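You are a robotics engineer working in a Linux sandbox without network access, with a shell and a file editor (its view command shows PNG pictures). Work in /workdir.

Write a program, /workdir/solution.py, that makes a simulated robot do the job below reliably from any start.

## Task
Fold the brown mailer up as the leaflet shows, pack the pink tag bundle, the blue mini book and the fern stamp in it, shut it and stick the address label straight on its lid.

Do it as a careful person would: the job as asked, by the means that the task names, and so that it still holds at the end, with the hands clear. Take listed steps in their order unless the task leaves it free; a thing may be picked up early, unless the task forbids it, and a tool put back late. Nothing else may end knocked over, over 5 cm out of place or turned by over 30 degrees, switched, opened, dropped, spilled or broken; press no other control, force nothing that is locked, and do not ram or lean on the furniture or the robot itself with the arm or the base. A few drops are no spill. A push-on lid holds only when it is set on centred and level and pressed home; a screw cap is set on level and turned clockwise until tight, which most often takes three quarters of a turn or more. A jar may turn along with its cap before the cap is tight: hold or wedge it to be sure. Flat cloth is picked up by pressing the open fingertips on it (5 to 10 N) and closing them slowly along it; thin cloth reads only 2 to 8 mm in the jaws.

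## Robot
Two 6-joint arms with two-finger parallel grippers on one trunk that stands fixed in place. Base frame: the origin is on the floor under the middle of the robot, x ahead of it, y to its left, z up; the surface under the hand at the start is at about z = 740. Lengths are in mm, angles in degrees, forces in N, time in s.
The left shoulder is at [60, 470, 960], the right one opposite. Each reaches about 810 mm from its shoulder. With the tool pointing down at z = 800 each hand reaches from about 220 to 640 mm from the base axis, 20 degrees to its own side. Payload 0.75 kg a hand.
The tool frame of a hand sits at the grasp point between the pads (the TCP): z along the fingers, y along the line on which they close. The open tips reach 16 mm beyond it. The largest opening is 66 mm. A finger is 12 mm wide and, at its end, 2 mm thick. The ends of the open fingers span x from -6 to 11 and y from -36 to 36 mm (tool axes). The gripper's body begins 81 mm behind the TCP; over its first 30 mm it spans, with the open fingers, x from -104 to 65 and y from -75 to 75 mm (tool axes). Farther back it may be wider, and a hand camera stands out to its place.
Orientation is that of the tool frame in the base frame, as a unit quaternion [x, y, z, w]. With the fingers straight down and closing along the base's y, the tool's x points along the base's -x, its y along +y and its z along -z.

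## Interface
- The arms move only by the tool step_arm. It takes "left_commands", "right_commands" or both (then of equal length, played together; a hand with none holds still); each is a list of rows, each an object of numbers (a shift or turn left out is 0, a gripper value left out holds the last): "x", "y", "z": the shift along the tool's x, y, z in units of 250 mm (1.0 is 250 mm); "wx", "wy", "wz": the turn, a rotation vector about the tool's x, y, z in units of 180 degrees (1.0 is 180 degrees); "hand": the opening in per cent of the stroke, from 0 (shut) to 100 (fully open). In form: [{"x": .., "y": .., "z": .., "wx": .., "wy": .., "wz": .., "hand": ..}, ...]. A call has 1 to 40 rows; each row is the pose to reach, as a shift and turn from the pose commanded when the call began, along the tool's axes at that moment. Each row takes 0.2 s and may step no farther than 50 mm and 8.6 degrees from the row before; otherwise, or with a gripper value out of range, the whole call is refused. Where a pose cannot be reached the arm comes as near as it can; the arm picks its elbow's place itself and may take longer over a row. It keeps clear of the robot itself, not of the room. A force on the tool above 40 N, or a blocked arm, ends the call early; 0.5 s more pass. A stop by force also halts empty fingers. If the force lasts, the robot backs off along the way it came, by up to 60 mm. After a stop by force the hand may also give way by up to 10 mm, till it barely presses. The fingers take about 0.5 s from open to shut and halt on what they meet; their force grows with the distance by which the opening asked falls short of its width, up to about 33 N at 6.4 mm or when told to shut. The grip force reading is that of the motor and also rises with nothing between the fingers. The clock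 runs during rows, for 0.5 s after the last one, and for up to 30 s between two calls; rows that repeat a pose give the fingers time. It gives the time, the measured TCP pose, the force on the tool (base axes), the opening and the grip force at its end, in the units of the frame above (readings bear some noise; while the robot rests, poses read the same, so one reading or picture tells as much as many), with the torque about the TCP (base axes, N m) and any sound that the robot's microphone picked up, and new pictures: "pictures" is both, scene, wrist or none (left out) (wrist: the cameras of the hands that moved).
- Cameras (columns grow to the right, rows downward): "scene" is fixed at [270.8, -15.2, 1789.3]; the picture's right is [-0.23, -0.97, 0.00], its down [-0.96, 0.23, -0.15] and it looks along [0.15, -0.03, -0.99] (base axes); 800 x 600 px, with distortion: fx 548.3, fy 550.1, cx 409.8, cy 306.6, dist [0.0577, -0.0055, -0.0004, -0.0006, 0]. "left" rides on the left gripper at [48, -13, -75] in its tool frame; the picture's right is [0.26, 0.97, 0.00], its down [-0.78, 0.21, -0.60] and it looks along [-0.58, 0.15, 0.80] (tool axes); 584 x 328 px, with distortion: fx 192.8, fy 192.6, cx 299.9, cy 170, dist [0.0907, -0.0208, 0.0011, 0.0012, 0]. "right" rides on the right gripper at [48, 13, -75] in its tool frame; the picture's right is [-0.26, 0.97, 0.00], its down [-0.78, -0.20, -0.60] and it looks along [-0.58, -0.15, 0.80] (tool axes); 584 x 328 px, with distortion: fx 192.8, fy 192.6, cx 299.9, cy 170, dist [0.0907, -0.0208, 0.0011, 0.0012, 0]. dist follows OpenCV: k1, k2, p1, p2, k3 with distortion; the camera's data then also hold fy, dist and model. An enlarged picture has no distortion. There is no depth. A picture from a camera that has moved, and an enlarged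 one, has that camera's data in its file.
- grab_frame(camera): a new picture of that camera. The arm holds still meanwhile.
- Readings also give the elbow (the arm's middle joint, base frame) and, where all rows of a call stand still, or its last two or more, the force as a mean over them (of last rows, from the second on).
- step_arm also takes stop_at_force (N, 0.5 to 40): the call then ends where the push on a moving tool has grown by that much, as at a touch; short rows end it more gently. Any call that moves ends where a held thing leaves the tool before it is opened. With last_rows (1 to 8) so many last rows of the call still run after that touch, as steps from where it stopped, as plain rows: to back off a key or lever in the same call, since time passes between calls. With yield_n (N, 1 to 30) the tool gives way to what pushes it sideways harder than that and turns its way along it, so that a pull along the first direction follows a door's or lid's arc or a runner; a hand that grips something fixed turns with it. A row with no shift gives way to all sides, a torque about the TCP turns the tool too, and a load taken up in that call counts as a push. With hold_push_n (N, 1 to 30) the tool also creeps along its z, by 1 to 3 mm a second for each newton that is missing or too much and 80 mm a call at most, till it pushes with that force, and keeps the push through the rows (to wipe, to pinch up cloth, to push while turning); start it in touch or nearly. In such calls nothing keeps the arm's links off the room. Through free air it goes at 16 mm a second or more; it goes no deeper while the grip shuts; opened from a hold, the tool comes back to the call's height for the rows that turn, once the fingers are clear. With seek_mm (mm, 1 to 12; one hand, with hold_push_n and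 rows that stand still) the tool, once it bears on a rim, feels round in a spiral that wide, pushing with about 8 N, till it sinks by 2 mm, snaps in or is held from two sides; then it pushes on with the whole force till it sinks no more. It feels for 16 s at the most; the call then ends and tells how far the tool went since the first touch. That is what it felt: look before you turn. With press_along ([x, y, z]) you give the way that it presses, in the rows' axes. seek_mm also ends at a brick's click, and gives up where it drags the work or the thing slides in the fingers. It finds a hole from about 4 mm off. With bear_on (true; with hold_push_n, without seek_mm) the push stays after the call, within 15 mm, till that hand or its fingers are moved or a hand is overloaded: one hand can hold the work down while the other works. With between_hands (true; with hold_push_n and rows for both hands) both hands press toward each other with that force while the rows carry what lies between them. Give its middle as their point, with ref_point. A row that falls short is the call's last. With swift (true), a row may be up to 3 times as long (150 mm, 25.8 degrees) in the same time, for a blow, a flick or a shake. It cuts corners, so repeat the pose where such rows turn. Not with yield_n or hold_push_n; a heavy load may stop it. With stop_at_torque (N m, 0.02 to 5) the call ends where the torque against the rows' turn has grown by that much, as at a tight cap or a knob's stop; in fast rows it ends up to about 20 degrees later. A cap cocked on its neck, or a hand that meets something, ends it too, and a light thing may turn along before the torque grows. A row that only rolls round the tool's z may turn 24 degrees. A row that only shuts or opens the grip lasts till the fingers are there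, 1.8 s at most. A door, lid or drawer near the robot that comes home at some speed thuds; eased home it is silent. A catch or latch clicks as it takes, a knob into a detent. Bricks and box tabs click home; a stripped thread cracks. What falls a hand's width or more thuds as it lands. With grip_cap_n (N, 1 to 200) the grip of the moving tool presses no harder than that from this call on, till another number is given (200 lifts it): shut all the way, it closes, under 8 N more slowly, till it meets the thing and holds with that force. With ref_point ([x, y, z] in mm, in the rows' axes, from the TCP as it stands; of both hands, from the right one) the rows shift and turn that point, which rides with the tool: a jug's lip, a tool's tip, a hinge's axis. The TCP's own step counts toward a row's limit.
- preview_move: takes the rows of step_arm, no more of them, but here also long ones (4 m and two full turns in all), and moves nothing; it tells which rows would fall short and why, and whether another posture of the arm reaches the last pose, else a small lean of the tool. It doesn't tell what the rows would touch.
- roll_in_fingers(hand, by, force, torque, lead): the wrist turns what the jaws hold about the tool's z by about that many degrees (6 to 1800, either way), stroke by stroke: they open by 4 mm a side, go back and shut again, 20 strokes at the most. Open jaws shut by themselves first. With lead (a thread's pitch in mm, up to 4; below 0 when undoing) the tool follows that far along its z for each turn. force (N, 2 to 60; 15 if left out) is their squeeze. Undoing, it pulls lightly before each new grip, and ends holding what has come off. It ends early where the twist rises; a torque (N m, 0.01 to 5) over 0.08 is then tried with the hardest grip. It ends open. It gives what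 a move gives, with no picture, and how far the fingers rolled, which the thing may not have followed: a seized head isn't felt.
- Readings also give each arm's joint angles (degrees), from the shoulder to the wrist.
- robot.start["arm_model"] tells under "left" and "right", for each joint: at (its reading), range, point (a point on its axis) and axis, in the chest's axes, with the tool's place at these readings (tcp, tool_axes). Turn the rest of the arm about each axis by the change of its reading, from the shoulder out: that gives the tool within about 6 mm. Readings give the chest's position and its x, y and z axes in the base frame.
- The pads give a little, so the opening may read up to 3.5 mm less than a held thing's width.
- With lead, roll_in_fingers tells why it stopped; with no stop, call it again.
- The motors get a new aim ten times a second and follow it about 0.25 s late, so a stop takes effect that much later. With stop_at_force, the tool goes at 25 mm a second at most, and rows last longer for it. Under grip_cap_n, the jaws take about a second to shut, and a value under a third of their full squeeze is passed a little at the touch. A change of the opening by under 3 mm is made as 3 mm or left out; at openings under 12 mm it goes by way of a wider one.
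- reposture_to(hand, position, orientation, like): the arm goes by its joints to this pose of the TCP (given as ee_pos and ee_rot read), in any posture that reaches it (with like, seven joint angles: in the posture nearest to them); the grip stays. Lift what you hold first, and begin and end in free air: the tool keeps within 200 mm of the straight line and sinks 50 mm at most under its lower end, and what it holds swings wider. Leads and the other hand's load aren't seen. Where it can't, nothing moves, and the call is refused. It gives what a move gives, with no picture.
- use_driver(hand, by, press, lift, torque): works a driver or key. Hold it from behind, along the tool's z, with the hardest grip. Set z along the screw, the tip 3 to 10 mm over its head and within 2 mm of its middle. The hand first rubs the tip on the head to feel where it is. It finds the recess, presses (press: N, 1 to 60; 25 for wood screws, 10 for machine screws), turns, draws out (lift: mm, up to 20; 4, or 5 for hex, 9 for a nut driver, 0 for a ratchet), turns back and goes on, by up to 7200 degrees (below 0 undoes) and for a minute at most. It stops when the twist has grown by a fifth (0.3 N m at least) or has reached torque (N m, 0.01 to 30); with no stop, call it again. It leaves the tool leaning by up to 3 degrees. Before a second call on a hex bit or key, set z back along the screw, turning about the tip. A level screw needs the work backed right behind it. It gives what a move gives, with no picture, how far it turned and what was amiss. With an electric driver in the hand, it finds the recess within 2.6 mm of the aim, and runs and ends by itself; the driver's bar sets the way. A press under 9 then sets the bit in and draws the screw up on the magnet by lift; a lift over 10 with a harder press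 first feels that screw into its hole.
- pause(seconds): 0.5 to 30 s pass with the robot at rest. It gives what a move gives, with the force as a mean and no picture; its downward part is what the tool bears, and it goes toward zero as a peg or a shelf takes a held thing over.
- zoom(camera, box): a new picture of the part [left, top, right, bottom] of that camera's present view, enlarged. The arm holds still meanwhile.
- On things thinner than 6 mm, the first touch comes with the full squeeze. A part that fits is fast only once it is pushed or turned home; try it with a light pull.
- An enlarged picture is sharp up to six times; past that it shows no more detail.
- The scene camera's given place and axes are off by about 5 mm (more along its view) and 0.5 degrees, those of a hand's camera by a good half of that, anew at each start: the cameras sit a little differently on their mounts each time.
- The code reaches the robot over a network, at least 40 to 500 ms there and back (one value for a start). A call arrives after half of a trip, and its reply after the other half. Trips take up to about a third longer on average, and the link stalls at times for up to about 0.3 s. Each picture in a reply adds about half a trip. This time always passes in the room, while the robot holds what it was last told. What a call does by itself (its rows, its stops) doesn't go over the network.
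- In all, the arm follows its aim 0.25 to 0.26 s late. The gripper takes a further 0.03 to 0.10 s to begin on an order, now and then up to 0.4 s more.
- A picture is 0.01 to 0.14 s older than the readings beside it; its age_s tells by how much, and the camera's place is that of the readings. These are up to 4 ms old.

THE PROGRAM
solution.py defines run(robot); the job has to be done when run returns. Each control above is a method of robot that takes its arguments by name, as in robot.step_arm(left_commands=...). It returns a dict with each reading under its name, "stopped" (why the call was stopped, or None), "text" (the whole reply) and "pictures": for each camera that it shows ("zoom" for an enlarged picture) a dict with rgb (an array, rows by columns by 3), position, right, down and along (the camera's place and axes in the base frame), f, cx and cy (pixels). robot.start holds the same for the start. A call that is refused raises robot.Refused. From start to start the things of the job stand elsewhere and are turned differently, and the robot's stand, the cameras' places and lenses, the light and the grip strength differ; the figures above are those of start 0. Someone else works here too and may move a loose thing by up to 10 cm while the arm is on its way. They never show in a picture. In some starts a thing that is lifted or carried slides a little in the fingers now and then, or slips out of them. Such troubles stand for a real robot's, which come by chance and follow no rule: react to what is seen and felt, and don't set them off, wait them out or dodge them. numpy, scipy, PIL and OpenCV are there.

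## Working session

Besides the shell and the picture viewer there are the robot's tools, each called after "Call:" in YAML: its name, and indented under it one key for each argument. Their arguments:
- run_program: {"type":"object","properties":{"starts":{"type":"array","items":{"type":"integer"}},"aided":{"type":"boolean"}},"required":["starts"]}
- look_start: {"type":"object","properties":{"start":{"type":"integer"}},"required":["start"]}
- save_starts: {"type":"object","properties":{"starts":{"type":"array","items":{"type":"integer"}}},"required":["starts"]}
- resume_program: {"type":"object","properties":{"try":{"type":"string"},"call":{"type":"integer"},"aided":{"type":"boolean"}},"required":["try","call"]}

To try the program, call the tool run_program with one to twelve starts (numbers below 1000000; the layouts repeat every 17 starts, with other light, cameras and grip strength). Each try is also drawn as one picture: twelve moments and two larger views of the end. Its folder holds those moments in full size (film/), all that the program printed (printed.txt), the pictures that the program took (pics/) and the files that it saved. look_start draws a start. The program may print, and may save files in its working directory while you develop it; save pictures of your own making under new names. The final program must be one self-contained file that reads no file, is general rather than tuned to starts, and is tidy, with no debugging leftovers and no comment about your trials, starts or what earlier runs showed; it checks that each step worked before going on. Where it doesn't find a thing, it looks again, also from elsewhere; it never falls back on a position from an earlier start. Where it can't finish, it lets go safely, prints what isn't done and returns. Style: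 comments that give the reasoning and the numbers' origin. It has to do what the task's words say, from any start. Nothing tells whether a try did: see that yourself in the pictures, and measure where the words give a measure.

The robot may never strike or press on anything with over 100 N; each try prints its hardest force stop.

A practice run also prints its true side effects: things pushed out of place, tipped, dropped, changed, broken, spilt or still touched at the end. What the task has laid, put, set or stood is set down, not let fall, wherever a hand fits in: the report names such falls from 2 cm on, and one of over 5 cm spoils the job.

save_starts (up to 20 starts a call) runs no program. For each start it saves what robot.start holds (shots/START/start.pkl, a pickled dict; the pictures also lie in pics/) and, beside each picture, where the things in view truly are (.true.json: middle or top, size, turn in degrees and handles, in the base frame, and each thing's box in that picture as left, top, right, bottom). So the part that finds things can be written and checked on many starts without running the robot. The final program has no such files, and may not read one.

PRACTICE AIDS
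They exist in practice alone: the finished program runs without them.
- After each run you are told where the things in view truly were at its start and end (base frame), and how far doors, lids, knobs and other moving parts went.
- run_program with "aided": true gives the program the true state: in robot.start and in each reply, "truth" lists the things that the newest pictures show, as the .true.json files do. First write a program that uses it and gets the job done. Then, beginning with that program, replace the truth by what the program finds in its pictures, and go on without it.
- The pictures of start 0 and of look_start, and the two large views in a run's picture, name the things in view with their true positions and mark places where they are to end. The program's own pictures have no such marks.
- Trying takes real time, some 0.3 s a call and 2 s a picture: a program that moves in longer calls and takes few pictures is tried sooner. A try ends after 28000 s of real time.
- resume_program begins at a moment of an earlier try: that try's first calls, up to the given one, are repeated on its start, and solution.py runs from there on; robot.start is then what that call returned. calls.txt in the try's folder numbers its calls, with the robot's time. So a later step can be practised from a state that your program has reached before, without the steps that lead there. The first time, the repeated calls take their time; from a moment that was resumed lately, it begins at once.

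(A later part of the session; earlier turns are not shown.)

```bash
cd /workdir && ls && wc -l src/*.py *.py
```

```text
__pycache__
dev.py
e1.py
e10.py
e11.py
e12.py
e13.py
e14.py
e15.py
e2.py
e3.py
e4.py
e5.py
e6.py
e7.py
e8.py
e9.py
exp_lib.py
fitarm.py
g.py
k.py
kin0.py
lib0.py
lib1.py
mk.sh
mock.py
p.sh
pics
runs
shots
solution.py
src
start0
t1.py
t2.py
t3.py
t4.py
t5.py
util.py
view
    52 src/a_base.py
   142 src/b_model.py
    63 src/c_view.py
   207 src/d_arm.py
   142 src/e_fit.py
    39 src/f_survey.py
    91 dev.py
    23 e1.py
    44 e10.py
    52 e11.py
    17 e12.py
    28 e13.py
    10 e14.py
    11 e15.py
    11 e2.py
    21 e3.py
    18 e4.py
    21 e5.py
    16 e6.py
    20 e7.py
    34 e8.py
    41 e9.py
    18 exp_lib.py
    33 fitarm.py
     9 g.py
    37 k.py
    24 kin0.py
    84 lib0.py
   113 lib1.py
    78 mock.py
   861 solution.py
    17 t1.py
    63 t2.py
    16 t3.py
     9 t4.py
    24 t5.py
    33 util.py
  2522 total
```

```bash
cd /workdir && cat src/a_base.py src/b_model.py src/c_view.py src/d_arm.py
```

```text
import numpy as np
import cv2
from scipy.spatial.transform import Rotation as Rot

X, Y, Z = np.eye(3)
TABLE = 740.0           # height of the table top, from the task


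def vec(*x):
    return np.array(x, float)


def unit(v):
    v = np.asarray(v, float)
    return v / np.linalg.norm(v)


def turn(rotvec):
    """Rotation matrix of a rotation vector in degrees."""
    return cv2.Rodrigues(np.radians(np.asarray(rotvec, float)))[0]


def turn_of(R):
    """Rotation vector of a matrix, in degrees."""
    return np.degrees(Rot.from_matrix(R).as_rotvec())


def axes(z, y):
    """Tool orientation with the fingers along z, closing as nearly as possible along y."""
    z = unit(z)
    y = unit(np.asarray(y, float) - z * np.dot(y, z))
    return np.column_stack([np.cross(y, z), y, z])


def cosd(a):
    return np.cos(np.radians(a))


def sind(a):
    return np.sin(np.radians(a))


def wrap(a, period=360.0):
    return (a + period / 2) % period - period / 2


def pointing(heading, tilt, roll=0.0):
    """Tool axes for fingers that point to this compass heading, tilt degrees below the level.

    With no roll the jaws close on a level line and the camera hangs under the hand.
    """
    return turn(Z * heading) @ turn(Y * (tilt - 90)) @ np.diag([-1.0, 1, -1]) @ turn(Z * roll)


# ---------------------------------------------------------------- the mailer
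# Mailer axes: u from the front wall to the back wall, v to the left, w up from the table;
# the origin is under the middle of the bottom. Measures are those of the flat blank, in mm.
CARD = 3.0


def mirrored(half):
    return half + [(u, -v) for u, v in reversed(half)]


def build_panels():
    """name: (parent, point on the crease, axis of folding, outline), parents first."""
    panels = {
        'bottom': (None, (0, 0), Z, mirrored([(-61.5, 93.3), (61.5, 93.3)])),
        'front': ('bottom', (-61.5, 0), Y, mirrored(
            [(-61.5, 90), (-134, 90), (-134, 11), (-127, 8), (-124, 2)])),
        'back': ('bottom', (61.5, 0), -Y, mirrored([(61.5, 90), (134.5, 90)])),
        'lid': ('back', (134.5, 0), -Y, mirrored([(134.5, 82), (255, 82)])),
        'flap': ('lid', (255, 0), -Y, mirrored(
            [(255, 77), (300, 77), (310, 74.3), (317.3, 67), (320, 57)])),
    }
    ear = [(65.3, 89.7), (65.5, 143), (69.5, 146.5), (116.6, 146.5), (130.1, 122.2), (133, 89.7)]
    wing = [(137.3, 81.7), (139.5, 92), (143.7, 101.9), (156.4, 117.8), (171, 131.8),
            (187.9, 145.2), (224.9, 145.2), (246.4, 81.7)]
    for s, n in ((1, 'L'), (-1, 'R')):
        def side(points, su=1):
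            return [(su * u, s * v) for u, v in points]
        panels['front ear ' + n] = ('front', (0, s * 89.7), s * X, side(ear, -1))
        panels['back ear ' + n] = ('back', (0, s * 89.7), s * X, side(ear))
        panels['wing ' + n] = ('lid', (0, s * 81.7), s * X, side(wing))
        panels['outer ' + n] = ('bottom', (0, s * 93.3), s * X, side(
            [(-62.7, 93.3), (-62.7, 166.5), (62.7, 166.5), (62.7, 93.3)]))
        panels['top ' + n] = ('outer ' + n, (0, s * 166.5), s * X, side(
            [(-59.3, 166.5), (-59.3, 173.1), (59.3, 173.1), (59.3, 166.5)]))
        panels['inner ' + n] = ('top ' + n, (0, s * 173.1), s * X, side(
            [(-59.3, 173.1), (-56.1, 243.4), (-44, 243.4), (-43, 246.4), (-23, 246.4), (-22, 243.4),
             (22, 243.4), (23, 246.4), (43, 246.4), (44, 243.4), (56.1, 243.4), (59.3, 173.1)]))
    return panels


PANELS = build_panels()
NAMES = list(PANELS)
SLOTS = [[(su * u, sv * v) for u, v in ((20, 84.4), (45.4, 84.4), (45.4, 89.2), (20, 89.2))]
         for su in (1, -1) for sv in (1, -1)]


def flat_cell(u, v):
    """Row and column of a point of the blank in FLAT, whose cells are half a millimetre wide."""
    return (np.clip(np.rint(2 * (u + 150)), 0, 979).astype(int),
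            np.clip(np.rint(2 * (v + 260)), 0, 1039).astype(int))


def build_flat():
    flat = np.full((980, 1040), -1, np.int16)
    shapes = [(i, p[3]) for i, p in enumerate(PANELS.values())] + [(-1, s) for s in SLOTS]
    for i, outline in shapes:
        row, col = flat_cell(*np.array(outline, float).T)
        cv2.fillPoly(flat, [np.column_stack([col, row]).astype(np.int32)], i)
    return flat


FLAT = build_flat()     # which panel each point of the blank belongs to


def build_rims(step=4.0):
    """Points along all cut edges and creases: panel, place, outward normal, whether cut."""
    rims = []
    shapes = [(i, p[3]) for i, p in enumerate(PANELS.values())] + [(0, s) for s in SLOTS]
    for i, outline in shapes:
        outline = np.array(outline, float)
        for a, b in zip(outline, np.roll(outline, -1, 0)):
            length = np.linalg.norm(b - a)
            count = int(length / step) if length > 7 else 0
            for k in range(count):
                p = a + (b - a) * (k + 0.5) / count
                n = vec(a[1] - b[1], b[0] - a[0]) / length
                if FLAT[flat_cell(*(p - 1.2 * n))] != i:
                    n = -n
                beyond = FLAT[flat_cell(*(p + 1.2 * n))]
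                if beyond != i:
                    rims.append((i, *p, *n, beyond < 0))
    rims = np.array(rims)
    zero = np.zeros(len(rims))
    return (rims[:, 0].astype(int), np.column_stack([rims[:, 1:3], zero + CARD / 2]),
            np.column_stack([rims[:, 3:5], zero]), rims[:, 5] > 0)


RIM_PANEL, RIM_POINT, RIM_NORMAL, RIM_CUT = build_rims()


class Mailer:
    """Where the mailer lies and how far each crease is folded, in degrees."""

    def __init__(self, x, y, yaw, folds=None):
        self.x, self.y, self.yaw = x, y, yaw
        self.folds = {name: 0.0 for name in NAMES}
        self.folds.update(folds or {})

    def copy(self, folds=None):
        return Mailer(self.x, self.y, self.yaw, {**self.folds, **(folds or {})})

    @property
    def R(self):
        return turn(Z * self.yaw)

    def at(self, u, v, w):
        return vec(self.x, self.y, TABLE) + self.R @ vec(u, v, w)

    def local(self, p):
        return (p - vec(self.x, self.y, TABLE)) @ self.R

    def frames(self):
        """Per panel, the turn and shift that take its points from the flat blank to the room."""
        frames = {}
        for name, (parent, crease, axis, _) in PANELS.items():
            if parent is None:
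                frames[name] = (self.R, vec(self.x, self.y, TABLE))
            else:
                R, t = frames[parent]
                Q, c = turn(axis * self.folds[name]), vec(*crease, CARD / 2)
                frames[name] = (R @ Q, t + R @ (c - Q @ c))
        return (np.array([f[0] for f in frames.values()]), np.array([f[1] for f in frames.values()]))

    def point(self, name, u, v, w=CARD / 2):
        """Where a point of the flat blank now is."""
        Rs, ts = self.frames()
        i = NAMES.index(name)
        return Rs[i] @ vec(u, v, w) + ts[i]

    def hits(self, eye, targets):
        """First panel on each line from eye through a target, and how far along (1: the target)."""
        first, nearest = np.full(len(targets), -1), np.full(len(targets), np.inf)
        for i, (R, t) in enumerate(zip(*self.frames())):
            start, along = (eye - t) @ R, (targets - eye) @ R
            face = CARD if start[2] > CARD / 2 else 0.0
            s = (face - start[2]) / np.where(np.abs(along[:, 2]) < 1e-9, 1e-9, along[:, 2])
            p = start + s[:, None] * along
            hit = (FLAT[flat_cell(p[:, 0], p[:, 1])] == i) & (s > 0) & (s < nearest)
            first[hit], nearest[hit] = i, s[hit]
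        return first, nearest


# ---------------------------------------------------------------- pictures
class View:
    """A picture with its camera."""

    def __init__(self, picture):
        self.rgb = picture['rgb']
        self.eye = np.array(picture['position'], float)
        R = np.column_stack([picture['right'], picture['down'], picture['along']]).astype(float)
        self.R = Rot.from_matrix(R).as_matrix()
        self.f = vec(picture['f'], picture.get('fy', picture['f']))
        self.c = vec(picture['cx'], picture['cy'])
        dist = picture.get('dist')
        self.dist = np.zeros(5) if dist is None else np.array(dist, float)

    def moved(self, R, shift, about):
        """The same picture with its camera turned about a point and shifted."""
        other = object.__new__(View)
        other.__dict__.update(self.__dict__)
        other.R, other.eye = R @ self.R, about + R @ (self.eye - about) + shift
        return other

    def pixel(self, points):
        p = (np.asarray(points, float) - self.eye) @ self.R
        depth = np.maximum(p[..., 2], 1.0)
        # Far outside the picture the lens polynomial would fold points back into it.
        x, y = np.clip(p[..., 0] / depth, -2.2, 2.2), np.clip(p[..., 1] / depth, -2.2, 2.2)
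        k1, k2, p1, p2, k3 = self.dist
        r2 = np.minimum(x * x + y * y, 3.2)
        g = 1 + r2 * (k1 + r2 * (k2 + r2 * k3))
        return self.c + self.f * np.stack([x * g + 2 * p1 * x * y + p2 * (r2 + 2 * x * x),
                                           y * g + 2 * p2 * x * y + p1 * (r2 + 2 * y * y)], -1)

    def rays(self, pixels):
        ideal = ((np.asarray(pixels, float) - self.c) / self.f).reshape(-1, 1, 2)
        xy = cv2.undistortPoints(ideal, np.eye(3), self.dist).reshape(-1, 2)
        return np.column_stack([xy, np.ones(len(xy))]) @ self.R.T

    def on_level(self, pixels, z):
        rays = self.rays(pixels)
        return self.eye + rays * ((z - self.eye[2]) / rays[:, 2])[:, None]

    def inside(self, pixels, margin=2):
        h, w = self.rgb.shape[:2]
        return ((pixels[..., 0] > margin) & (pixels[..., 0] < w - 1 - margin)
                & (pixels[..., 1] > margin) & (pixels[..., 1] < h - 1 - margin))

    def sample(self, pixels, image=None):
        """Colours at a table (rows, columns, 2) of pixels; black outside the picture."""
        return cv2.remap(self.rgb if image is None else image, pixels.astype(np.float32), None,
                         cv2.INTER_LINEAR)

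    def plan(self, xs, ys, z):
        """The picture laid on the level z: one row for each of xs, one column for each of ys."""
        grid = np.stack([*np.meshgrid(xs, ys, indexing='ij'), np.full((len(xs), len(ys)), z)], -1)
        return self.sample(self.pixel(grid))


def tints(rgb):
    """Log brightness, log red over green and log green over blue: shade changes only the first."""
    log = np.log(rgb.astype(np.float32) + 6)
    return np.stack([log.mean(-1), log[..., 0] - log[..., 1], log[..., 1] - log[..., 2]], -1)


# ---------------------------------------------------------------- arms
JOINTS = [0, 1, 3, 4, 5, 6]     # of the seven readings, the third is not a joint
TIP = vec(2, 0, 16)             # middle of the shut fingertips, in tool axes
STIFFNESS = vec(0.9, 4.6, 4.0, 0.3, 1.2, 0.2)       # of the joints, N m for each degree


class Failed(Exception):
    """A step did not work."""


class Arm:
    """Kinematics of one arm. Joint angles are as the motors read them; poses are true ones."""

    def __init__(self, side, start):
        model = start['arm_model'][side]
        chest = vec(*start['chest position'])
        self.side, self.sign = side, 1 if side == 'left' else -1
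        self.home = np.array(model['at'])[JOINTS]
        self.range = np.array(model['range'])[JOINTS]
        self.points = np.array(model['point'])[JOINTS] + chest
        self.axes = np.array([unit(a) for a in np.array(model['axis'])[JOINTS]])
        self.tool = (vec(*model['tcp']) + chest, Rot.from_matrix(np.array(model['tool_axes']).T).as_matrix())
        self.offsets = np.zeros(6)      # true joint angles less their readings
        self.mount = np.zeros(6)        # turn and shift of the camera on its mount
        self.q = self.home.copy()       # last reading
        self.aim = self.home.copy()     # where the joints are meant to be
        self.told = self.tool           # the pose last commanded
        self.way = np.zeros(6)          # which way each joint last turned
        self.trim = np.zeros(6)         # what the model of the lag misses
        self.opening = 100.0
        self.push = np.zeros(3)         # the force that the fingertips are to exert

    def chain(self, q):
        """Joint axes, points on them and the tool pose for these angles."""
        R, t, joint_axes, points = np.eye(3), np.zeros(3), [], []
        for axis, point, angle in zip(self.axes, self.points, q - self.home):
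            joint_axes.append(R @ axis)
            points.append(R @ point + t)
            Q = turn(axis * angle)
            t = t + R @ (point - Q @ point)
            R = R @ Q
        return np.array(joint_axes), np.array(points), R @ self.tool[0] + t, R @ self.tool[1]

    def pose(self, q=None):
        """True place of the fingertips' middle and the tool's axes."""
        _, _, p, R = self.chain((self.q if q is None else q) + self.offsets)
        return p + R @ TIP, R

    def solve(self, tip, R, q):
        """Joint angles near q for this pose, or None if it is out of reach."""
        q = q + self.offsets
        for _ in range(40):
            joint_axes, points, p, now = self.chain(q)
            p = p + now @ TIP
            miss = np.r_[tip - p, 200 * np.radians(turn_of(R @ now.T))]
            if np.abs(miss).max() < 0.02:
                return q - self.offsets
            J = np.vstack([np.cross(joint_axes, p - points).T, 200 * joint_axes.T])
            step = np.degrees(np.linalg.solve(J.T @ J + 4 * np.eye(6), J.T @ miss))
            q = q + step * min(1, 20 / np.abs(step).max())
        return None

    def postures(self, tip, R):
        """All elbow-up joint angles within the joints' ranges that give this pose."""
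        wrist = tip - 216 * R[:, 2] - self.points[1]
        heading = np.degrees(np.arctan2(wrist[1], wrist[0])) * self.axes[0][2]
        found = []
        for roll in (0, 90, 180, -90):
            q = self.solve(tip, R, vec(heading, 25, 90, roll, 50, 0))
            if q is not None:
                q = wrap(q)
                for c in (q, wrap(q * vec(1, 1, 1, 1, -1, 1) + vec(0, 0, 0, 180, 0, 180))):
                    c = self.solve(tip, R, c)
                    if c is not None and self.margin(c) > 0:
                        found.append(c)
                break
        return found

    def room(self, q, poses):
        """The least margin on the way from q through these poses; below zero if one is out of reach."""
        least = self.margin(q)
        for tip, R, *_ in poses:
            start, now = self.pose(q)
            for part in (0.25, 0.5, 0.75, 1):
                q = self.solve(start + (tip - start) * part, turn(turn_of(R @ now.T) * part) @ now, q)
                if q is None:
                    return -99
                least = min(least, self.margin(q))
        return least

    def margin(self, q):
        """Degrees left to the nearest end of a joint's range; the elbow locks straight near 11."""
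        return min((q - self.range[:, 0]).min(), (self.range[:, 1] - q).min(), q[2] - 20)

    def lag(self, q):
        """How far each joint sags under the arm's weight, and how far friction holds it back.

        The links weigh about 0.8, 0.9 and 0.85 kg; the joints give 0.15 degrees for each N m.
        """
        joint_axes, points, p, R = self.chain(q)
        torque = np.zeros(6)
        for kg, centre, joints in ((0.8, 0.45 * points[1] + 0.55 * points[2], 2),
                                   (0.9, (points[2] + points[4]) / 2, 3),
                                   (0.85, p + R @ vec(8, 0, -120), 6)):
            moments = np.cross(centre - points[:joints], -0.00981 * kg * Z)
            torque[:joints] += np.sum(moments * joint_axes[:joints], 1)
        return 0.15 * torque, vec(0.3, 0.24, 0.25, 0.25, 0.17, 0.35) + 0.07 * np.abs(torque)

    def order(self, q):
        """The pose to command so that the joints come to rest at q, exerting self.push."""
        change = q - self.aim
        # Below 0.04 degrees a joint is not worth dragging through its band of friction.
        self.way = np.where(np.abs(change) > 0.04, np.sign(change), self.way)
        self.aim = q
        sag, band = self.lag(q)
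        joint_axes, points, p, R = self.chain(q)
        strain = np.cross(joint_axes, p + R @ TIP - points) @ self.push / 1000 / STIFFNESS
        return self.chain(q - sag + self.way * band + strain + self.trim)[2:]


class Robot:
    """Both arms, moved by waypoints (fingertip place, tool axes, opening in per cent, push)."""

    def __init__(self, link):
        self.link = link
        self.left, self.right = self.arms = [Arm(side, link.start) for side in ('left', 'right')]
        self.note(link.start)

    def note(self, reply):
        self.reply = reply
        for arm in self.arms:
            arm.q = np.array(reply[arm.side + '_joint angles'])[JOINTS]
            arm.read = (vec(*reply[arm.side + '_ee_pos']), Rot.from_quat(reply[arm.side + '_ee_rot']).as_matrix())
            arm.width = reply[arm.side + '_gripper_width']
            arm.force = vec(*reply[arm.side + '_contact_force'])
        return reply

    def plan(self, paths, step):
        """Joint angles and opening for each row, the hands passing their waypoints together."""
        state = {arm: (*arm.pose(arm.aim), arm.opening, arm.push) for arm in paths}
        rows = {arm: [] for arm in paths}
        q = {arm: arm.aim for arm in paths}
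        for i in range(max(len(path) for path in paths.values())):
            goal = {}
            for arm, path in paths.items():
                given = list(path[i]) if i < len(path) else []
                goal[arm] = [old if new is None else new for old, new in zip(state[arm], given + [None] * 4)]
            turns = {arm: turn_of(goal[arm][1] @ state[arm][1].T) for arm in paths}
            # Room is left below a row's limits of 50 mm and 8.6 degrees for the lag's sake.
            count = max(int(np.ceil(max(np.linalg.norm(goal[arm][0] - state[arm][0]) / step,
                                        np.linalg.norm(goal[arm][3] - state[arm][3]) / 3,
                                        np.linalg.norm(turns[arm]) / 5, 1) - 1e-6)) for arm in paths)
            for arm in paths:
                tip, R, _, push = state[arm]
                for part in np.arange(1, count + 1) / count:
                    q[arm] = arm.solve(tip + (goal[arm][0] - tip) * part, turn(turns[arm] * part) @ R, q[arm])
                    if q[arm] is None or arm.margin(q[arm]) < 0:
                        raise Failed('the %s hand cannot reach %s' % (arm.side, np.round(goal[arm][0])))
                    rows[arm].append((q[arm], goal[arm][2], push + (goal[arm][3] - push) * part))
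            state = goal
        return rows

    def move(self, paths, step=25, **options):
        """Play the waypoints of one hand or both, at most step mm a row."""
        rows = self.plan(paths, step)
        for first in range(0, len(next(iter(rows.values()))), 40):
            commands = {}
            for arm in rows:
                p0, R0 = arm.told
                commands[arm.side + '_commands'] = lines = []
                for q, arm.opening, arm.push in rows[arm][first:first + 40]:
                    arm.told = p, R = arm.order(q)
                    numbers = np.r_[R0.T @ (p - p0) / 250, turn_of(R0.T @ R) / 180, arm.opening]
                    lines.append(dict(zip(('x', 'y', 'z', 'wx', 'wy', 'wz', 'hand'), map(float, numbers))))
            self.note(self.link.step_arm(**commands, **options))
            if self.reply['stopped']:
                for arm in rows:
                    arm.told, arm.aim, arm.way, arm.push = arm.read, arm.q, np.zeros(6), np.zeros(3)
                raise Failed(self.reply['stopped'])

    def swing(self, arm, tip, R, later=()):
        """Go by the joints, through free air, into a posture that leaves room for the later poses."""
        options = arm.postures(tip, R)
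        if not options:
            raise Failed('the %s hand cannot reach %s' % (arm.side, np.round(tip)))
        q = max(options, key=lambda c: min(arm.room(c, later), 15) - abs(c[3]) / 100 + (c[4] > 0))
        arm.aim, arm.trim, arm.push = arm.q, np.zeros(6), np.zeros(3)
        arm.told = p, R = arm.order(q)
        self.note(self.link.reposture_to(hand=arm.side, position=p.tolist(), like=np.insert(q, 2, 0).tolist(),
                                         orientation=Rot.from_matrix(R).as_quat().tolist()))

    def settle(self, *arms, within=1.0):
        """In free air: trim the command until the fingertips are where they are meant to be."""
        for _ in range(3):
            off = [arm for arm in arms if np.linalg.norm(arm.pose()[0] - arm.pose(arm.aim)[0]) > within]
            if not off:
                return
            paths = {}
            for arm in off:
                paths[arm] = [arm.pose(arm.aim)]
                sag, band = arm.lag(arm.aim)
                # A joint that was dragged to the end of its band shows what the model misses.
                arm.trim += np.where((arm.aim - arm.q) * arm.way > 0, arm.aim - arm.q, 0)
                arm.aim = arm.q
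            self.move(paths)
```

```bash
cd /workdir && cat lib1.py dev.py e15.py mk.sh k.py
```

```text
NONE=np.zeros(3)
def jaw(point,R,opening=100):
    return point+R[:,1]*np.sign(R[2,1])*opening*0.33
def natural(arm,p,tilt=62):
    d=p-arm.points[1]; return pointing(np.degrees(np.arctan2(d[1],d[0])),tilt)
class Bench:
    def __init__(s,bot,M,OFF): s.bot,s.M,s.OFF=bot,M,OFF; bot.M=M
    def at(s,arm,u,v,w): return s.M.at(u,arm.sign*v,w)
    def along(s,arm,u,v,w): return s.M.R@vec(u,arm.sign*v,w)
    def aim(s,arm,heading,tilt,roll=0): return s.M.R@pointing(arm.sign*heading,tilt,arm.sign*roll)
    def side(s,arm): return s.at(arm,-10,250,190)
    def enter(s,arm,R,opening,later=()):
        s.bot.swing(arm,s.side(arm),R,later); s.bot.move({arm:[(s.side(arm),R,opening)]})
    def leave(s,arm,*via):
        s.bot.move({arm:[(arm.pose()[0],None,None,NONE)]+[(p,) for p in via]+[(s.side(arm),)]})
    def look(s,tag='look'):
        T=state(s.bot,tag,s.M.folds)
        if T: s.M=Mailer(T.x+s.OFF[0],T.y+s.OFF[1],T.yaw+s.OFF[2],T.folds)
    def rep(s,tag,arm=None,cam='scene'): rep(s.bot,tag,s.M,arm,cam)
    def press(s,spots,force):
        bot=s.bot
        for arm,(p,R) in spots.items(): s.enter(arm,R,0,[(p,R)])
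        low={arm:p+6*abs(R[2,0])*Z for arm,(p,R) in spots.items()}
        bot.move({arm:[(p+100*Z,),(p+8*Z,)] for arm,p in low.items()}); bot.settle(*spots)
        bot.move({arm:[(p-Z,),(None,None,None,-force*Z)] for arm,p in low.items()},step=4)
    def hold(s,arm,u,v,R=None,force=14):
        p=s.at(arm,u,v,CARD); s.press({arm:(p,natural(arm,p) if R is None else R)},force)
    def unhold(s,arm): s.leave(arm,arm.pose()[0]+100*Z)
    def drag(s,goal):
        bot=s.bot
        for _ in range(4):
            M=s.M
            if max(abs(M.x-goal.x),abs(M.y-goal.y),3*abs(M.yaw-goal.yaw))<6: return
            pts={a:s.at(a,98,116,CARD) for a in bot.arms}
            s.press({a:(p,natural(a,p)) for a,p in pts.items()},4)
            loc={a:M.local(a.pose()[0]) for a in bot.arms}; h={a:a.pose(a.aim)[0][2]-TABLE for a in bot.arms}
            mid=lambda t:Mailer(M.x+t*(goal.x-M.x),M.y+t*(goal.y-M.y),M.yaw+t*(goal.yaw-M.yaw))
            tgt={a:goal.at(*loc[a][:2],h[a]) for a in bot.arms}
            f={a:2.0*unit(tgt[a]-M.at(*loc[a][:2],h[a]))-4*Z for a in bot.arms}
            bot.move({a:[(mid(t).at(*loc[a][:2],h[a]),None,None,f[a]) for t in (.02,.25,.5,.75,1)]+[()] for a in bot.arms},step=6)
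            for k in range(4):
                err={a:(tgt[a]-a.pose()[0])*vec(1,1,0) for a in bot.arms}; print('  drag err',*err.values())
                if max(map(np.linalg.norm,err.values()))<3: break
                bot.move({a:[(a.pose(a.aim)[0]+err[a],),()] for a in bot.arms},step=4)
            bot.move({a:[(a.pose()[0],None,None,NONE),(a.pose()[0]+100*Z,),(s.side(a),)] for a in bot.arms})
            s.M=goal.copy(M.folds); s.look()
    def hook(s,arm,edge,d,rad,orient,top,spot,hold_orient,push=4.5):
        bot=s.bot; other=bot.arms[arm.sign>0]; err=lambda a=arm:a.pose()[0]-a.pose(a.aim)[0]; d0=d
        for attempt in range(3):
            R=s.aim(arm,*orient); d=s.along(arm,*d0,0); e=s.at(arm,*edge,0)-5*d; J=lambda p:jaw(p,R)
            s.hold(other,*spot,hold_orient and s.aim(other,*hold_orient),force=7); h=other.pose(other.aim)[0]
            s.enter(arm,R,100,[(J(e),R)])
            bot.move({arm:[(J(e+90*Z),),(J(e+8*Z),)]}); bot.settle(arm)
            bot.move({arm:[(J(e),None,None,-5*Z),()]},step=3); e0=err()
            bot.move({other:[(None,None,None,-3*d-7*Z),(h-6*d,),(None,None,None,-(2+push)*d-9*Z),(),(None,None,None,-push*d-14*Z),()],arm:[(),(),(None,None,None,push*d-5*Z)]},step=1.5); e1=err()
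            c=e+rad*d; out=lambda a:-d*cosd(a)+Z*sind(a)
            bot.move({arm:[(None,None,None,push*d+f*Z) for f in (-3,-2,-2,-2,-1,-1,0,1)]+[(J(c+.5*Z+(rad-.8)*out(a)),None,None,-push*out(a)) for a in range(3,top+1,3)]+[()],
                      other:[()]*8+[(None,None,None,-push*cosd(a)*d-14*Z) for a in range(3,top+1,3)]})
            ok=-err()@out(top)<12
            print('  hook',e0@s.M.R,e1@s.M.R,err()@s.M.R,err(other)@s.M.R); s.rep('hooked')
            bot.move({arm:[(arm.pose()[0],None,None,NONE),(J(e-10*d+(rad*sind(top)+5)*Z),),(J(e-10*d+100*Z),)],other:[(other.pose()[0],None,None,-10*Z)]},step=12)
            s.leave(arm); s.unhold(other); s.look()
            if ok: return
        raise Failed('hook')
    def front(s,arm,other):
        bot=s.bot
        s.hook(arm,(-134,28),(1,0),72.5,(0,83,-90),48,(38,22),(-90,55,-90))
        s.hold(other,40,60,s.aim(other,-90,55,-90))
        R=s.aim(arm,0,80,-90); d=s.along(arm,1,0,0)
        def P(a,r,off=0): return s.at(arm,-61.5-r*cosd(a)-off*sind(a),45,1.5+r*sind(a)-off*cosd(a))
        def Fo(a,r): return (1.5*(0.45*a+7)/r)*s.along(arm,sind(a),0,cosd(a))
        up=-R[:,2]
        bot.move({arm:[(jaw(P(19,80)+70*Z,R),R),(jaw(P(19,80)-12*up,R),)]})
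        bot.move({arm:[(jaw(P(19,72)-12*up,R),None,None,d)]+[(jaw(P(a,72)-(12+(a-18)/8)*up,R),None,None,Fo(a,72)+d*max(0,1-a/90)) for a in range(24,85,6)]},step=6); s.rep('84',arm)
        bot.move({arm:[(jaw(P(a,55,2.5),R),None,None,Fo(a,55)) for a in list(range(95,141,9))+[144]]},step=10); s.rep('144',arm)
        bot.settle(arm); bot.link.pause(seconds=12); s.rep('dwell',arm)
        bot.move({arm:[(jaw(P(a,55,2.5),R),None,None,NONE) for a in range(135,69,-13)]},step=10)
        s.leave(arm,jaw(P(70,55,2.5),R)+70*Z); s.unhold(other); s.M.folds['front']=86; s.look('front up')
    def back(s,arm,other,lid=-40):
        bot=s.bot; n='wing '+'RL'[arm.sign>0]
        s.hook(arm,(200,145.2),(0,-1),63.5,(-90,68,-90),30,(200,20),None)
        s.hold(other,-15,45,s.aim(other,-90,66))
        def grip(wall,lid,wing,opening=0,r=38):
            Rs,ts=s.M.copy({'back':wall,'lid':lid,n:wing}).frames(); i=NAMES.index(n)
            R=Rs[i]@pointing(-90*arm.sign,0,-90*arm.sign)
            return Rs[i]@vec(200,arm.sign*(81.7+r),1.5+0.33*opening-1.5*(opening>0))+ts[i],R,opening
        R=s.aim(arm,-90,42,-90); s.enter(arm,R,100,[grip(0,0,40),grip(70,0,0),grip(146,lid,0)]); J=lambda u,v,w:jaw(s.at(arm,u,v,w),R)
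        bot.move({arm:[(J(200,160,70),),(J(200,155,8),)]}); bot.settle(arm)
        bot.move({arm:[(J(200,150,3.5),),(J(200,120,3.5),)]},step=5); s.rep('under',arm)
        bot.move({arm:[grip(0,0,38,100),grip(8,4,36,100),grip(16,8,30,100)]},step=8); s.rep('lifted',arm)
        bot.move({arm:[grip(16,8,30,o) for o in (80,60,40,25,12,0,0,0,0)]}); s.rep('gripped %.1f'%arm.width,arm)
        bot.move({arm:[grip(a,8-(a-16)/4,30-(a-16)*0.6) for a in range(20,77,8)]},step=12); s.rep('76',arm)
        s.unhold(other); s.hold(other,-25,205,s.aim(other,-90,72,-90))
        def push(a): return (1.5*(0.45*a+7)/73)*s.along(arm,-sind(a),0,cosd(a))-1.5*Z
        bot.move({arm:[(*grip(a,-7+(lid+7)*(a-76)/70,-6),push(a)) for a in range(83,147,7)]},step=12); s.rep('146',arm)
        bot.settle(arm); bot.link.pause(seconds=12); s.rep('dwell',arm)
        bot.move({arm:[(*grip(a,lid*(a-66)/80,0),NONE) for a in range(136,85,-10)]},step=12); s.rep('86',arm)
        p,R,_=grip(86,lid/4,0); bot.move({arm:[(p,R,100),(),(),(p-60*R[:,2],)]}); s.leave(arm); s.unhold(other)
        s.M.folds['back']=86; s.look('back up')
    def ear(s,arm,other,wall,top=146,dwell=12):
        bot=s.bot; n=wall+' ear '+'RL'[arm.sign>0]; e=1 if wall=='back' else -1; a0=s.M.folds[n]
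        def P(a,off=5): return s.M.copy({n:a,wall:min(90,s.M.folds[wall]+4)}).point(n,e*88,arm.sign*(89.7+42),-off)
        def R(a):
            if wall=='front': return s.aim(arm,-90+min(a,120)*0.75,80,0)
            return s.aim(arm,-130+a*0.6,45,0)
        def F(a): return 0.57*(0.45*a+7)/42*unit(P(a+1)-P(a))
        s.enter(arm,R(a0),0,[(P(a),R(a)) for a in (a0,top)])
        p=P(a0,20); bot.move({arm:[(p-90*R(a0)[:,2],),(p,)]})
        bot.move({arm:[(P(a),R(a),None,F(a)) for a in np.linspace(a0,top,14)]},step=10); bot.settle(arm); s.rep(n,arm,arm.side)
        bot.link.pause(seconds=dwell)
        bot.move({arm:[(P(a),R(a),None,NONE) for a in np.linspace(top,55,6)]},step=12)
        s.leave(arm,P(55)-90*R(55)[:,2]); s.M.folds[n]=88; s.look(n)


# ---- dev helpers
import pickle
np.set_printoptions(precision=1, suppress=True, linewidth=220)
LOG=[]
class Spy:
    def __init__(s,r): s.r=r; s.start=r.start; s.Refused=r.Refused; s.n=0
    def __getattr__(s,name):
        f=getattr(s.r,name)
        def g(**k):
            r=f(**k); s.n+=1
            for l in r['text'].split('\n'):
                if name in('step_arm','reposture_to') and not l.startswith(('t:','left_','right_','chest','left joints','right joints','taken')): print('NOTE',s.n,l[:250])
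            return r
        return g
def thing(r,name):
    for t in r.get('truth',[]):
        if t['name']==name: return t
def true_folds(r):
    out={}
    for t in r.get('truth',[]):
        if 'now' in t:
            w=t['name'].split()[2:]; s={'left':' L','right':' R'}.get(w[0],''); w=' '.join(w[1:] if s else w)
            out[{'front wall':'front','back wall':'back','tuck flap':'flap','lid wing':'wing','outer wall':'outer','wall top':'top','inner wall':'inner'}.get(w,w)+s]=t['now']
    return out
def true_mailer(r):
    m=thing(r,'brown mailer'); return Mailer(m['centre'][0],m['centre'][1],wrap(m['yaw']+90),true_folds(r))
def report(bot,tag,M,arm=None,pic=True):
    r=bot.link.grab_frame(camera='scene') if pic else bot.reply
    m=thing(r,'brown mailer'); s=''
    for a in ([arm] if arm else []):
        s+=' tip %s aim %s F %s'%(M.local(a.pose()[0]),M.local(a.pose(a.aim)[0]),a.force@M.R)
    print(bot.link.n,tag,s,{k:round(v) for k,v in sorted(true_folds(r).items()) if abs(v)>1},m and (m['centre'],m['yaw']+90,m['tilt']))
def offs11(bot):
    bot.left.offsets=vec(1.405,.948,-1.082,-3.385,.161,-1.043); bot.right.offsets=vec(-.257,.206,.111,.123,-.035,2.455)
def end(): print("\n"*4000)

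import base64,os
import io,traceback
STATE=None
class Pk(pickle.Pickler):
    def persistent_id(s,o): return o.__name__ if isinstance(o,type) and o.__module__==Arm.__module__ else None
class Unpk(pickle.Unpickler):
    def persistent_load(s,n): return globals()[n]
def save(bot,name,**more):
    d={'arms':[a.__dict__ for a in bot.arms],'bot':{k:v for k,v in bot.__dict__.items() if k not in('link','left','right','arms','reply')},'n':bot.link.n,'more':more}
    with open('ck_%s.pkl'%name,'wb') as f: Pk(f).dump(d)
    print('CHECKPOINT',name,'call',bot.link.n)
def begin(link):
    if STATE is None: return Robot(Spy(link)),{}
    d=Unpk(io.BytesIO(base64.b64decode(STATE))).load(); bot=object.__new__(Robot); bot.link=Spy(link); bot.link.n=d['n']; bot.arms=[]
    for a in d['arms']: arm=object.__new__(Arm); arm.__dict__.update(a); bot.arms.append(arm)
    bot.left,bot.right=bot.arms; bot.__dict__.update(d['bot']); bot.reply=link.start
    if 'MOCK' in globals(): MOCK.adopt(bot,d['more'])
    return bot,d['more']
SEEN={}
def rep(bot,tag,M,arm=None,cam='scene'):
    r=bot.link.grab_frame(camera=cam); m=thing(r,'brown mailer'); f=true_folds(r); SEEN.update(f); s=''
    if arm: s=' tip %s err %s F %s'%(M.local(arm.pose()[0]).round(),(arm.pose()[0]-arm.pose(arm.aim)[0])@M.R,(arm.force@M.R).round())
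    print(bot.link.n,tag,s,' '.join('%s=%.0f'%(k.replace(' ',''),v) for k,v in sorted(f.items()) if abs(v)>1.5),m and '@%.0f,%.0f,%.0f y%.0f t%s'%(*m['centre'],m['yaw']+90,m['tilt']))
    return m
def peek(bot,arm,p,half=36):
    px=shoot(bot,arm).view(None).pixel(p); x,y=int(np.clip(px[0],half*1.5,583-half*1.5)),int(np.clip(px[1],half,327-half))
    return bot.link.zoom(camera=arm.side,box=[x-int(half*1.5),y-half,x+int(half*1.5),y+half])
def part_name(t):
    w=t['name'].split()[2:]; s={'left':' L','right':' R'}.get(w[0],''); w=' '.join(w[1:] if s else w)
    return {'front wall':'front','back wall':'back','tuck flap':'flap','lid wing':'wing','outer wall':'outer','wall top':'top','inner wall':'inner'}.get(w,w)+s
def centre_of(n):
    o=np.array(PANELS[n][3],float); return (o.min(0)+o.max(0))/2
def all_truth(bot,cams=('scene','left','right'),guess=None):
    T={}
    for c in cams: T.update({t['name']:t for t in bot.link.grab_frame(camera=c).get('truth',[])})
    m=T.get('brown mailer')
    if m is None or 'MOCK' in globals(): return None,T,set()
    parts={part_name(t):t for t in T.values() if 'now' in t}
    M=Mailer(m['centre'][0],m['centre'][1],wrap(m['yaw']+90),{**(guess or {}),**{n:t['now'] for n,t in parts.items()}})
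    free=set()
    for n in parts:
        p=PANELS[n][0]
        while p!='bottom': free.add(p); p=PANELS[p][0]
    free=sorted(free-set(parts))
    if free:
        from scipy.optimize import least_squares
        f=lambda x:np.concatenate([M.copy(dict(zip(free,x))).point(n,*centre_of(n))-vec(*t['centre']) for n,t in parts.items()])
        M.folds.update(zip(free,least_squares(f,[M.folds[n] for n in free]).x))
    return M,T,set(parts)|set(free)
def state(bot,tag,guess=None,cams=('scene','left','right')):
    M,T,known=all_truth(bot,cams,guess)
    if M: print(bot.link.n,tag,' '.join('%s=%.0f'%(n.replace(' ',''),M.folds[n]) for n in NAMES if n in known and abs(M.folds[n])>1.5),'@%.0f,%.0f y%.0f'%(M.x,M.y,M.yaw),'?',[n for n in NAMES[1:] if n not in known and M.folds[n]])
    return M
def run(link):
    bot,S=begin(link); L,Rr=bot.left,bot.right
    try:
        b=Bench(bot,S['M'],S['OFF']); b.M.folds.update(back=76,lid=-6,front=80); b.look()
        for arm,other in ((L,Rr),(Rr,L)):
            b.hold(other,-15,195,b.aim(other,-90,72,-90))
            for wall in ('front','back'): b.ear(arm,other,wall)
            b.unhold(other)
        b.look(); save(bot,'ears',M=b.M,OFF=b.OFF)
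    except Exception as e: print('FAILED',traceback.format_exc()[-500:])
    end()
# sh mk.sh exp.py [run checkpoint]
cat src/*.py dev.py lib1.py $1 > solution.py
if [ -n "$2" ]; then f=$(ls runs/$2*/ck_$3.pkl | tail -1); echo "STATE='$(base64 -w0 $f)'" >> solution.py; echo $f; grep -h "CHECKPOINT $3 " $(dirname $f)/printed.txt; fi
python3 -m py_compile solution.py
exec(open('t5.py').read().split("if __name__")[0])
np.set_printoptions(precision=0,suppress=True,linewidth=200)
st=pickle.load(open('shots/16/start.pkl','rb')); L,Rr=Arm('left',st),Arm('right',st)
def hand_cloud(w):
    P={}
    g=lambda *r:np.stack(np.meshgrid(*[np.linspace(a,b,max(2,int((b-a)/9)+1)) for a,b in r]),-1).reshape(-1,3)
    P['rail']=g((-22,22),(-75,75),(-111,-81)); P['knob']=np.vstack([g((-104,-50),(-25,25),(-111,-81)),g((-50,0),(-12,12),(-111,-81))])
    P['cam']=g((22,65),(-35,35),(-111,-70)); P['base']=g((-35,35),(-38,38),(-230,-111))
    F=[]
    for sg in(1,-1):
        for d in range(24,98,6):
            e=min(d,62); F+=[(x,sg*(w/2+y),16-d) for x in np.linspace(-4-.21*e,8+.4*e,4) for y in(.087*d,min(23,2+.47*e))]
    P['finger']=np.array(F); return P
EDT={}
for i,n in enumerate(NAMES): EDT[n]=cv2.distanceTransform((FLAT!=i).astype(np.uint8),cv2.DIST_L2,5)/2
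def clear(tip,R,opening,M,skip=(),lim=10):
    out={}; Rs,ts=M.frames()
    for part,P in hand_cloud(opening*.66).items():
        W=tip+(P-TIP)@R.T
        for i,n in enumerate(NAMES):
            if part=='finger' and n in skip: continue
            l=(W-ts[i])@Rs[i]; d=np.hypot(EDT[n][flat_cell(l[:,0],l[:,1])],np.maximum(0,abs(l[:,2]-1.5)-1.5)).min()
            if d<lim: out[part+'>'+n]=round(d)
        d=np.hypot(np.maximum(0,W[:,0]-185),np.maximum(0,W[:,2]-833)).min()
        if d<15: out[part+'>platform']=round(d)
    return out
def follow(arm,poses):
    res=[]
    for q in arm.postures(*poses[0][:2]):
        qs=[q]
        for p in poses[1:]:
            q=arm.solve(p[0],p[1],q)
            if q is None: break
            qs.append(q)
        else:
            qs=np.array(qs); res.append('margin %.0f j5 %.0f..%.0f j4 %.0f..%.0f j6 %.0f..%.0f elbow %.0f'%(min(map(arm.margin,qs)),qs[:,4].min(),qs[:,4].max(),qs[:,3].min(),qs[:,3].max(),qs[:,5].min(),qs[:,5].max(),qs[:,2].min()))
    return res
```

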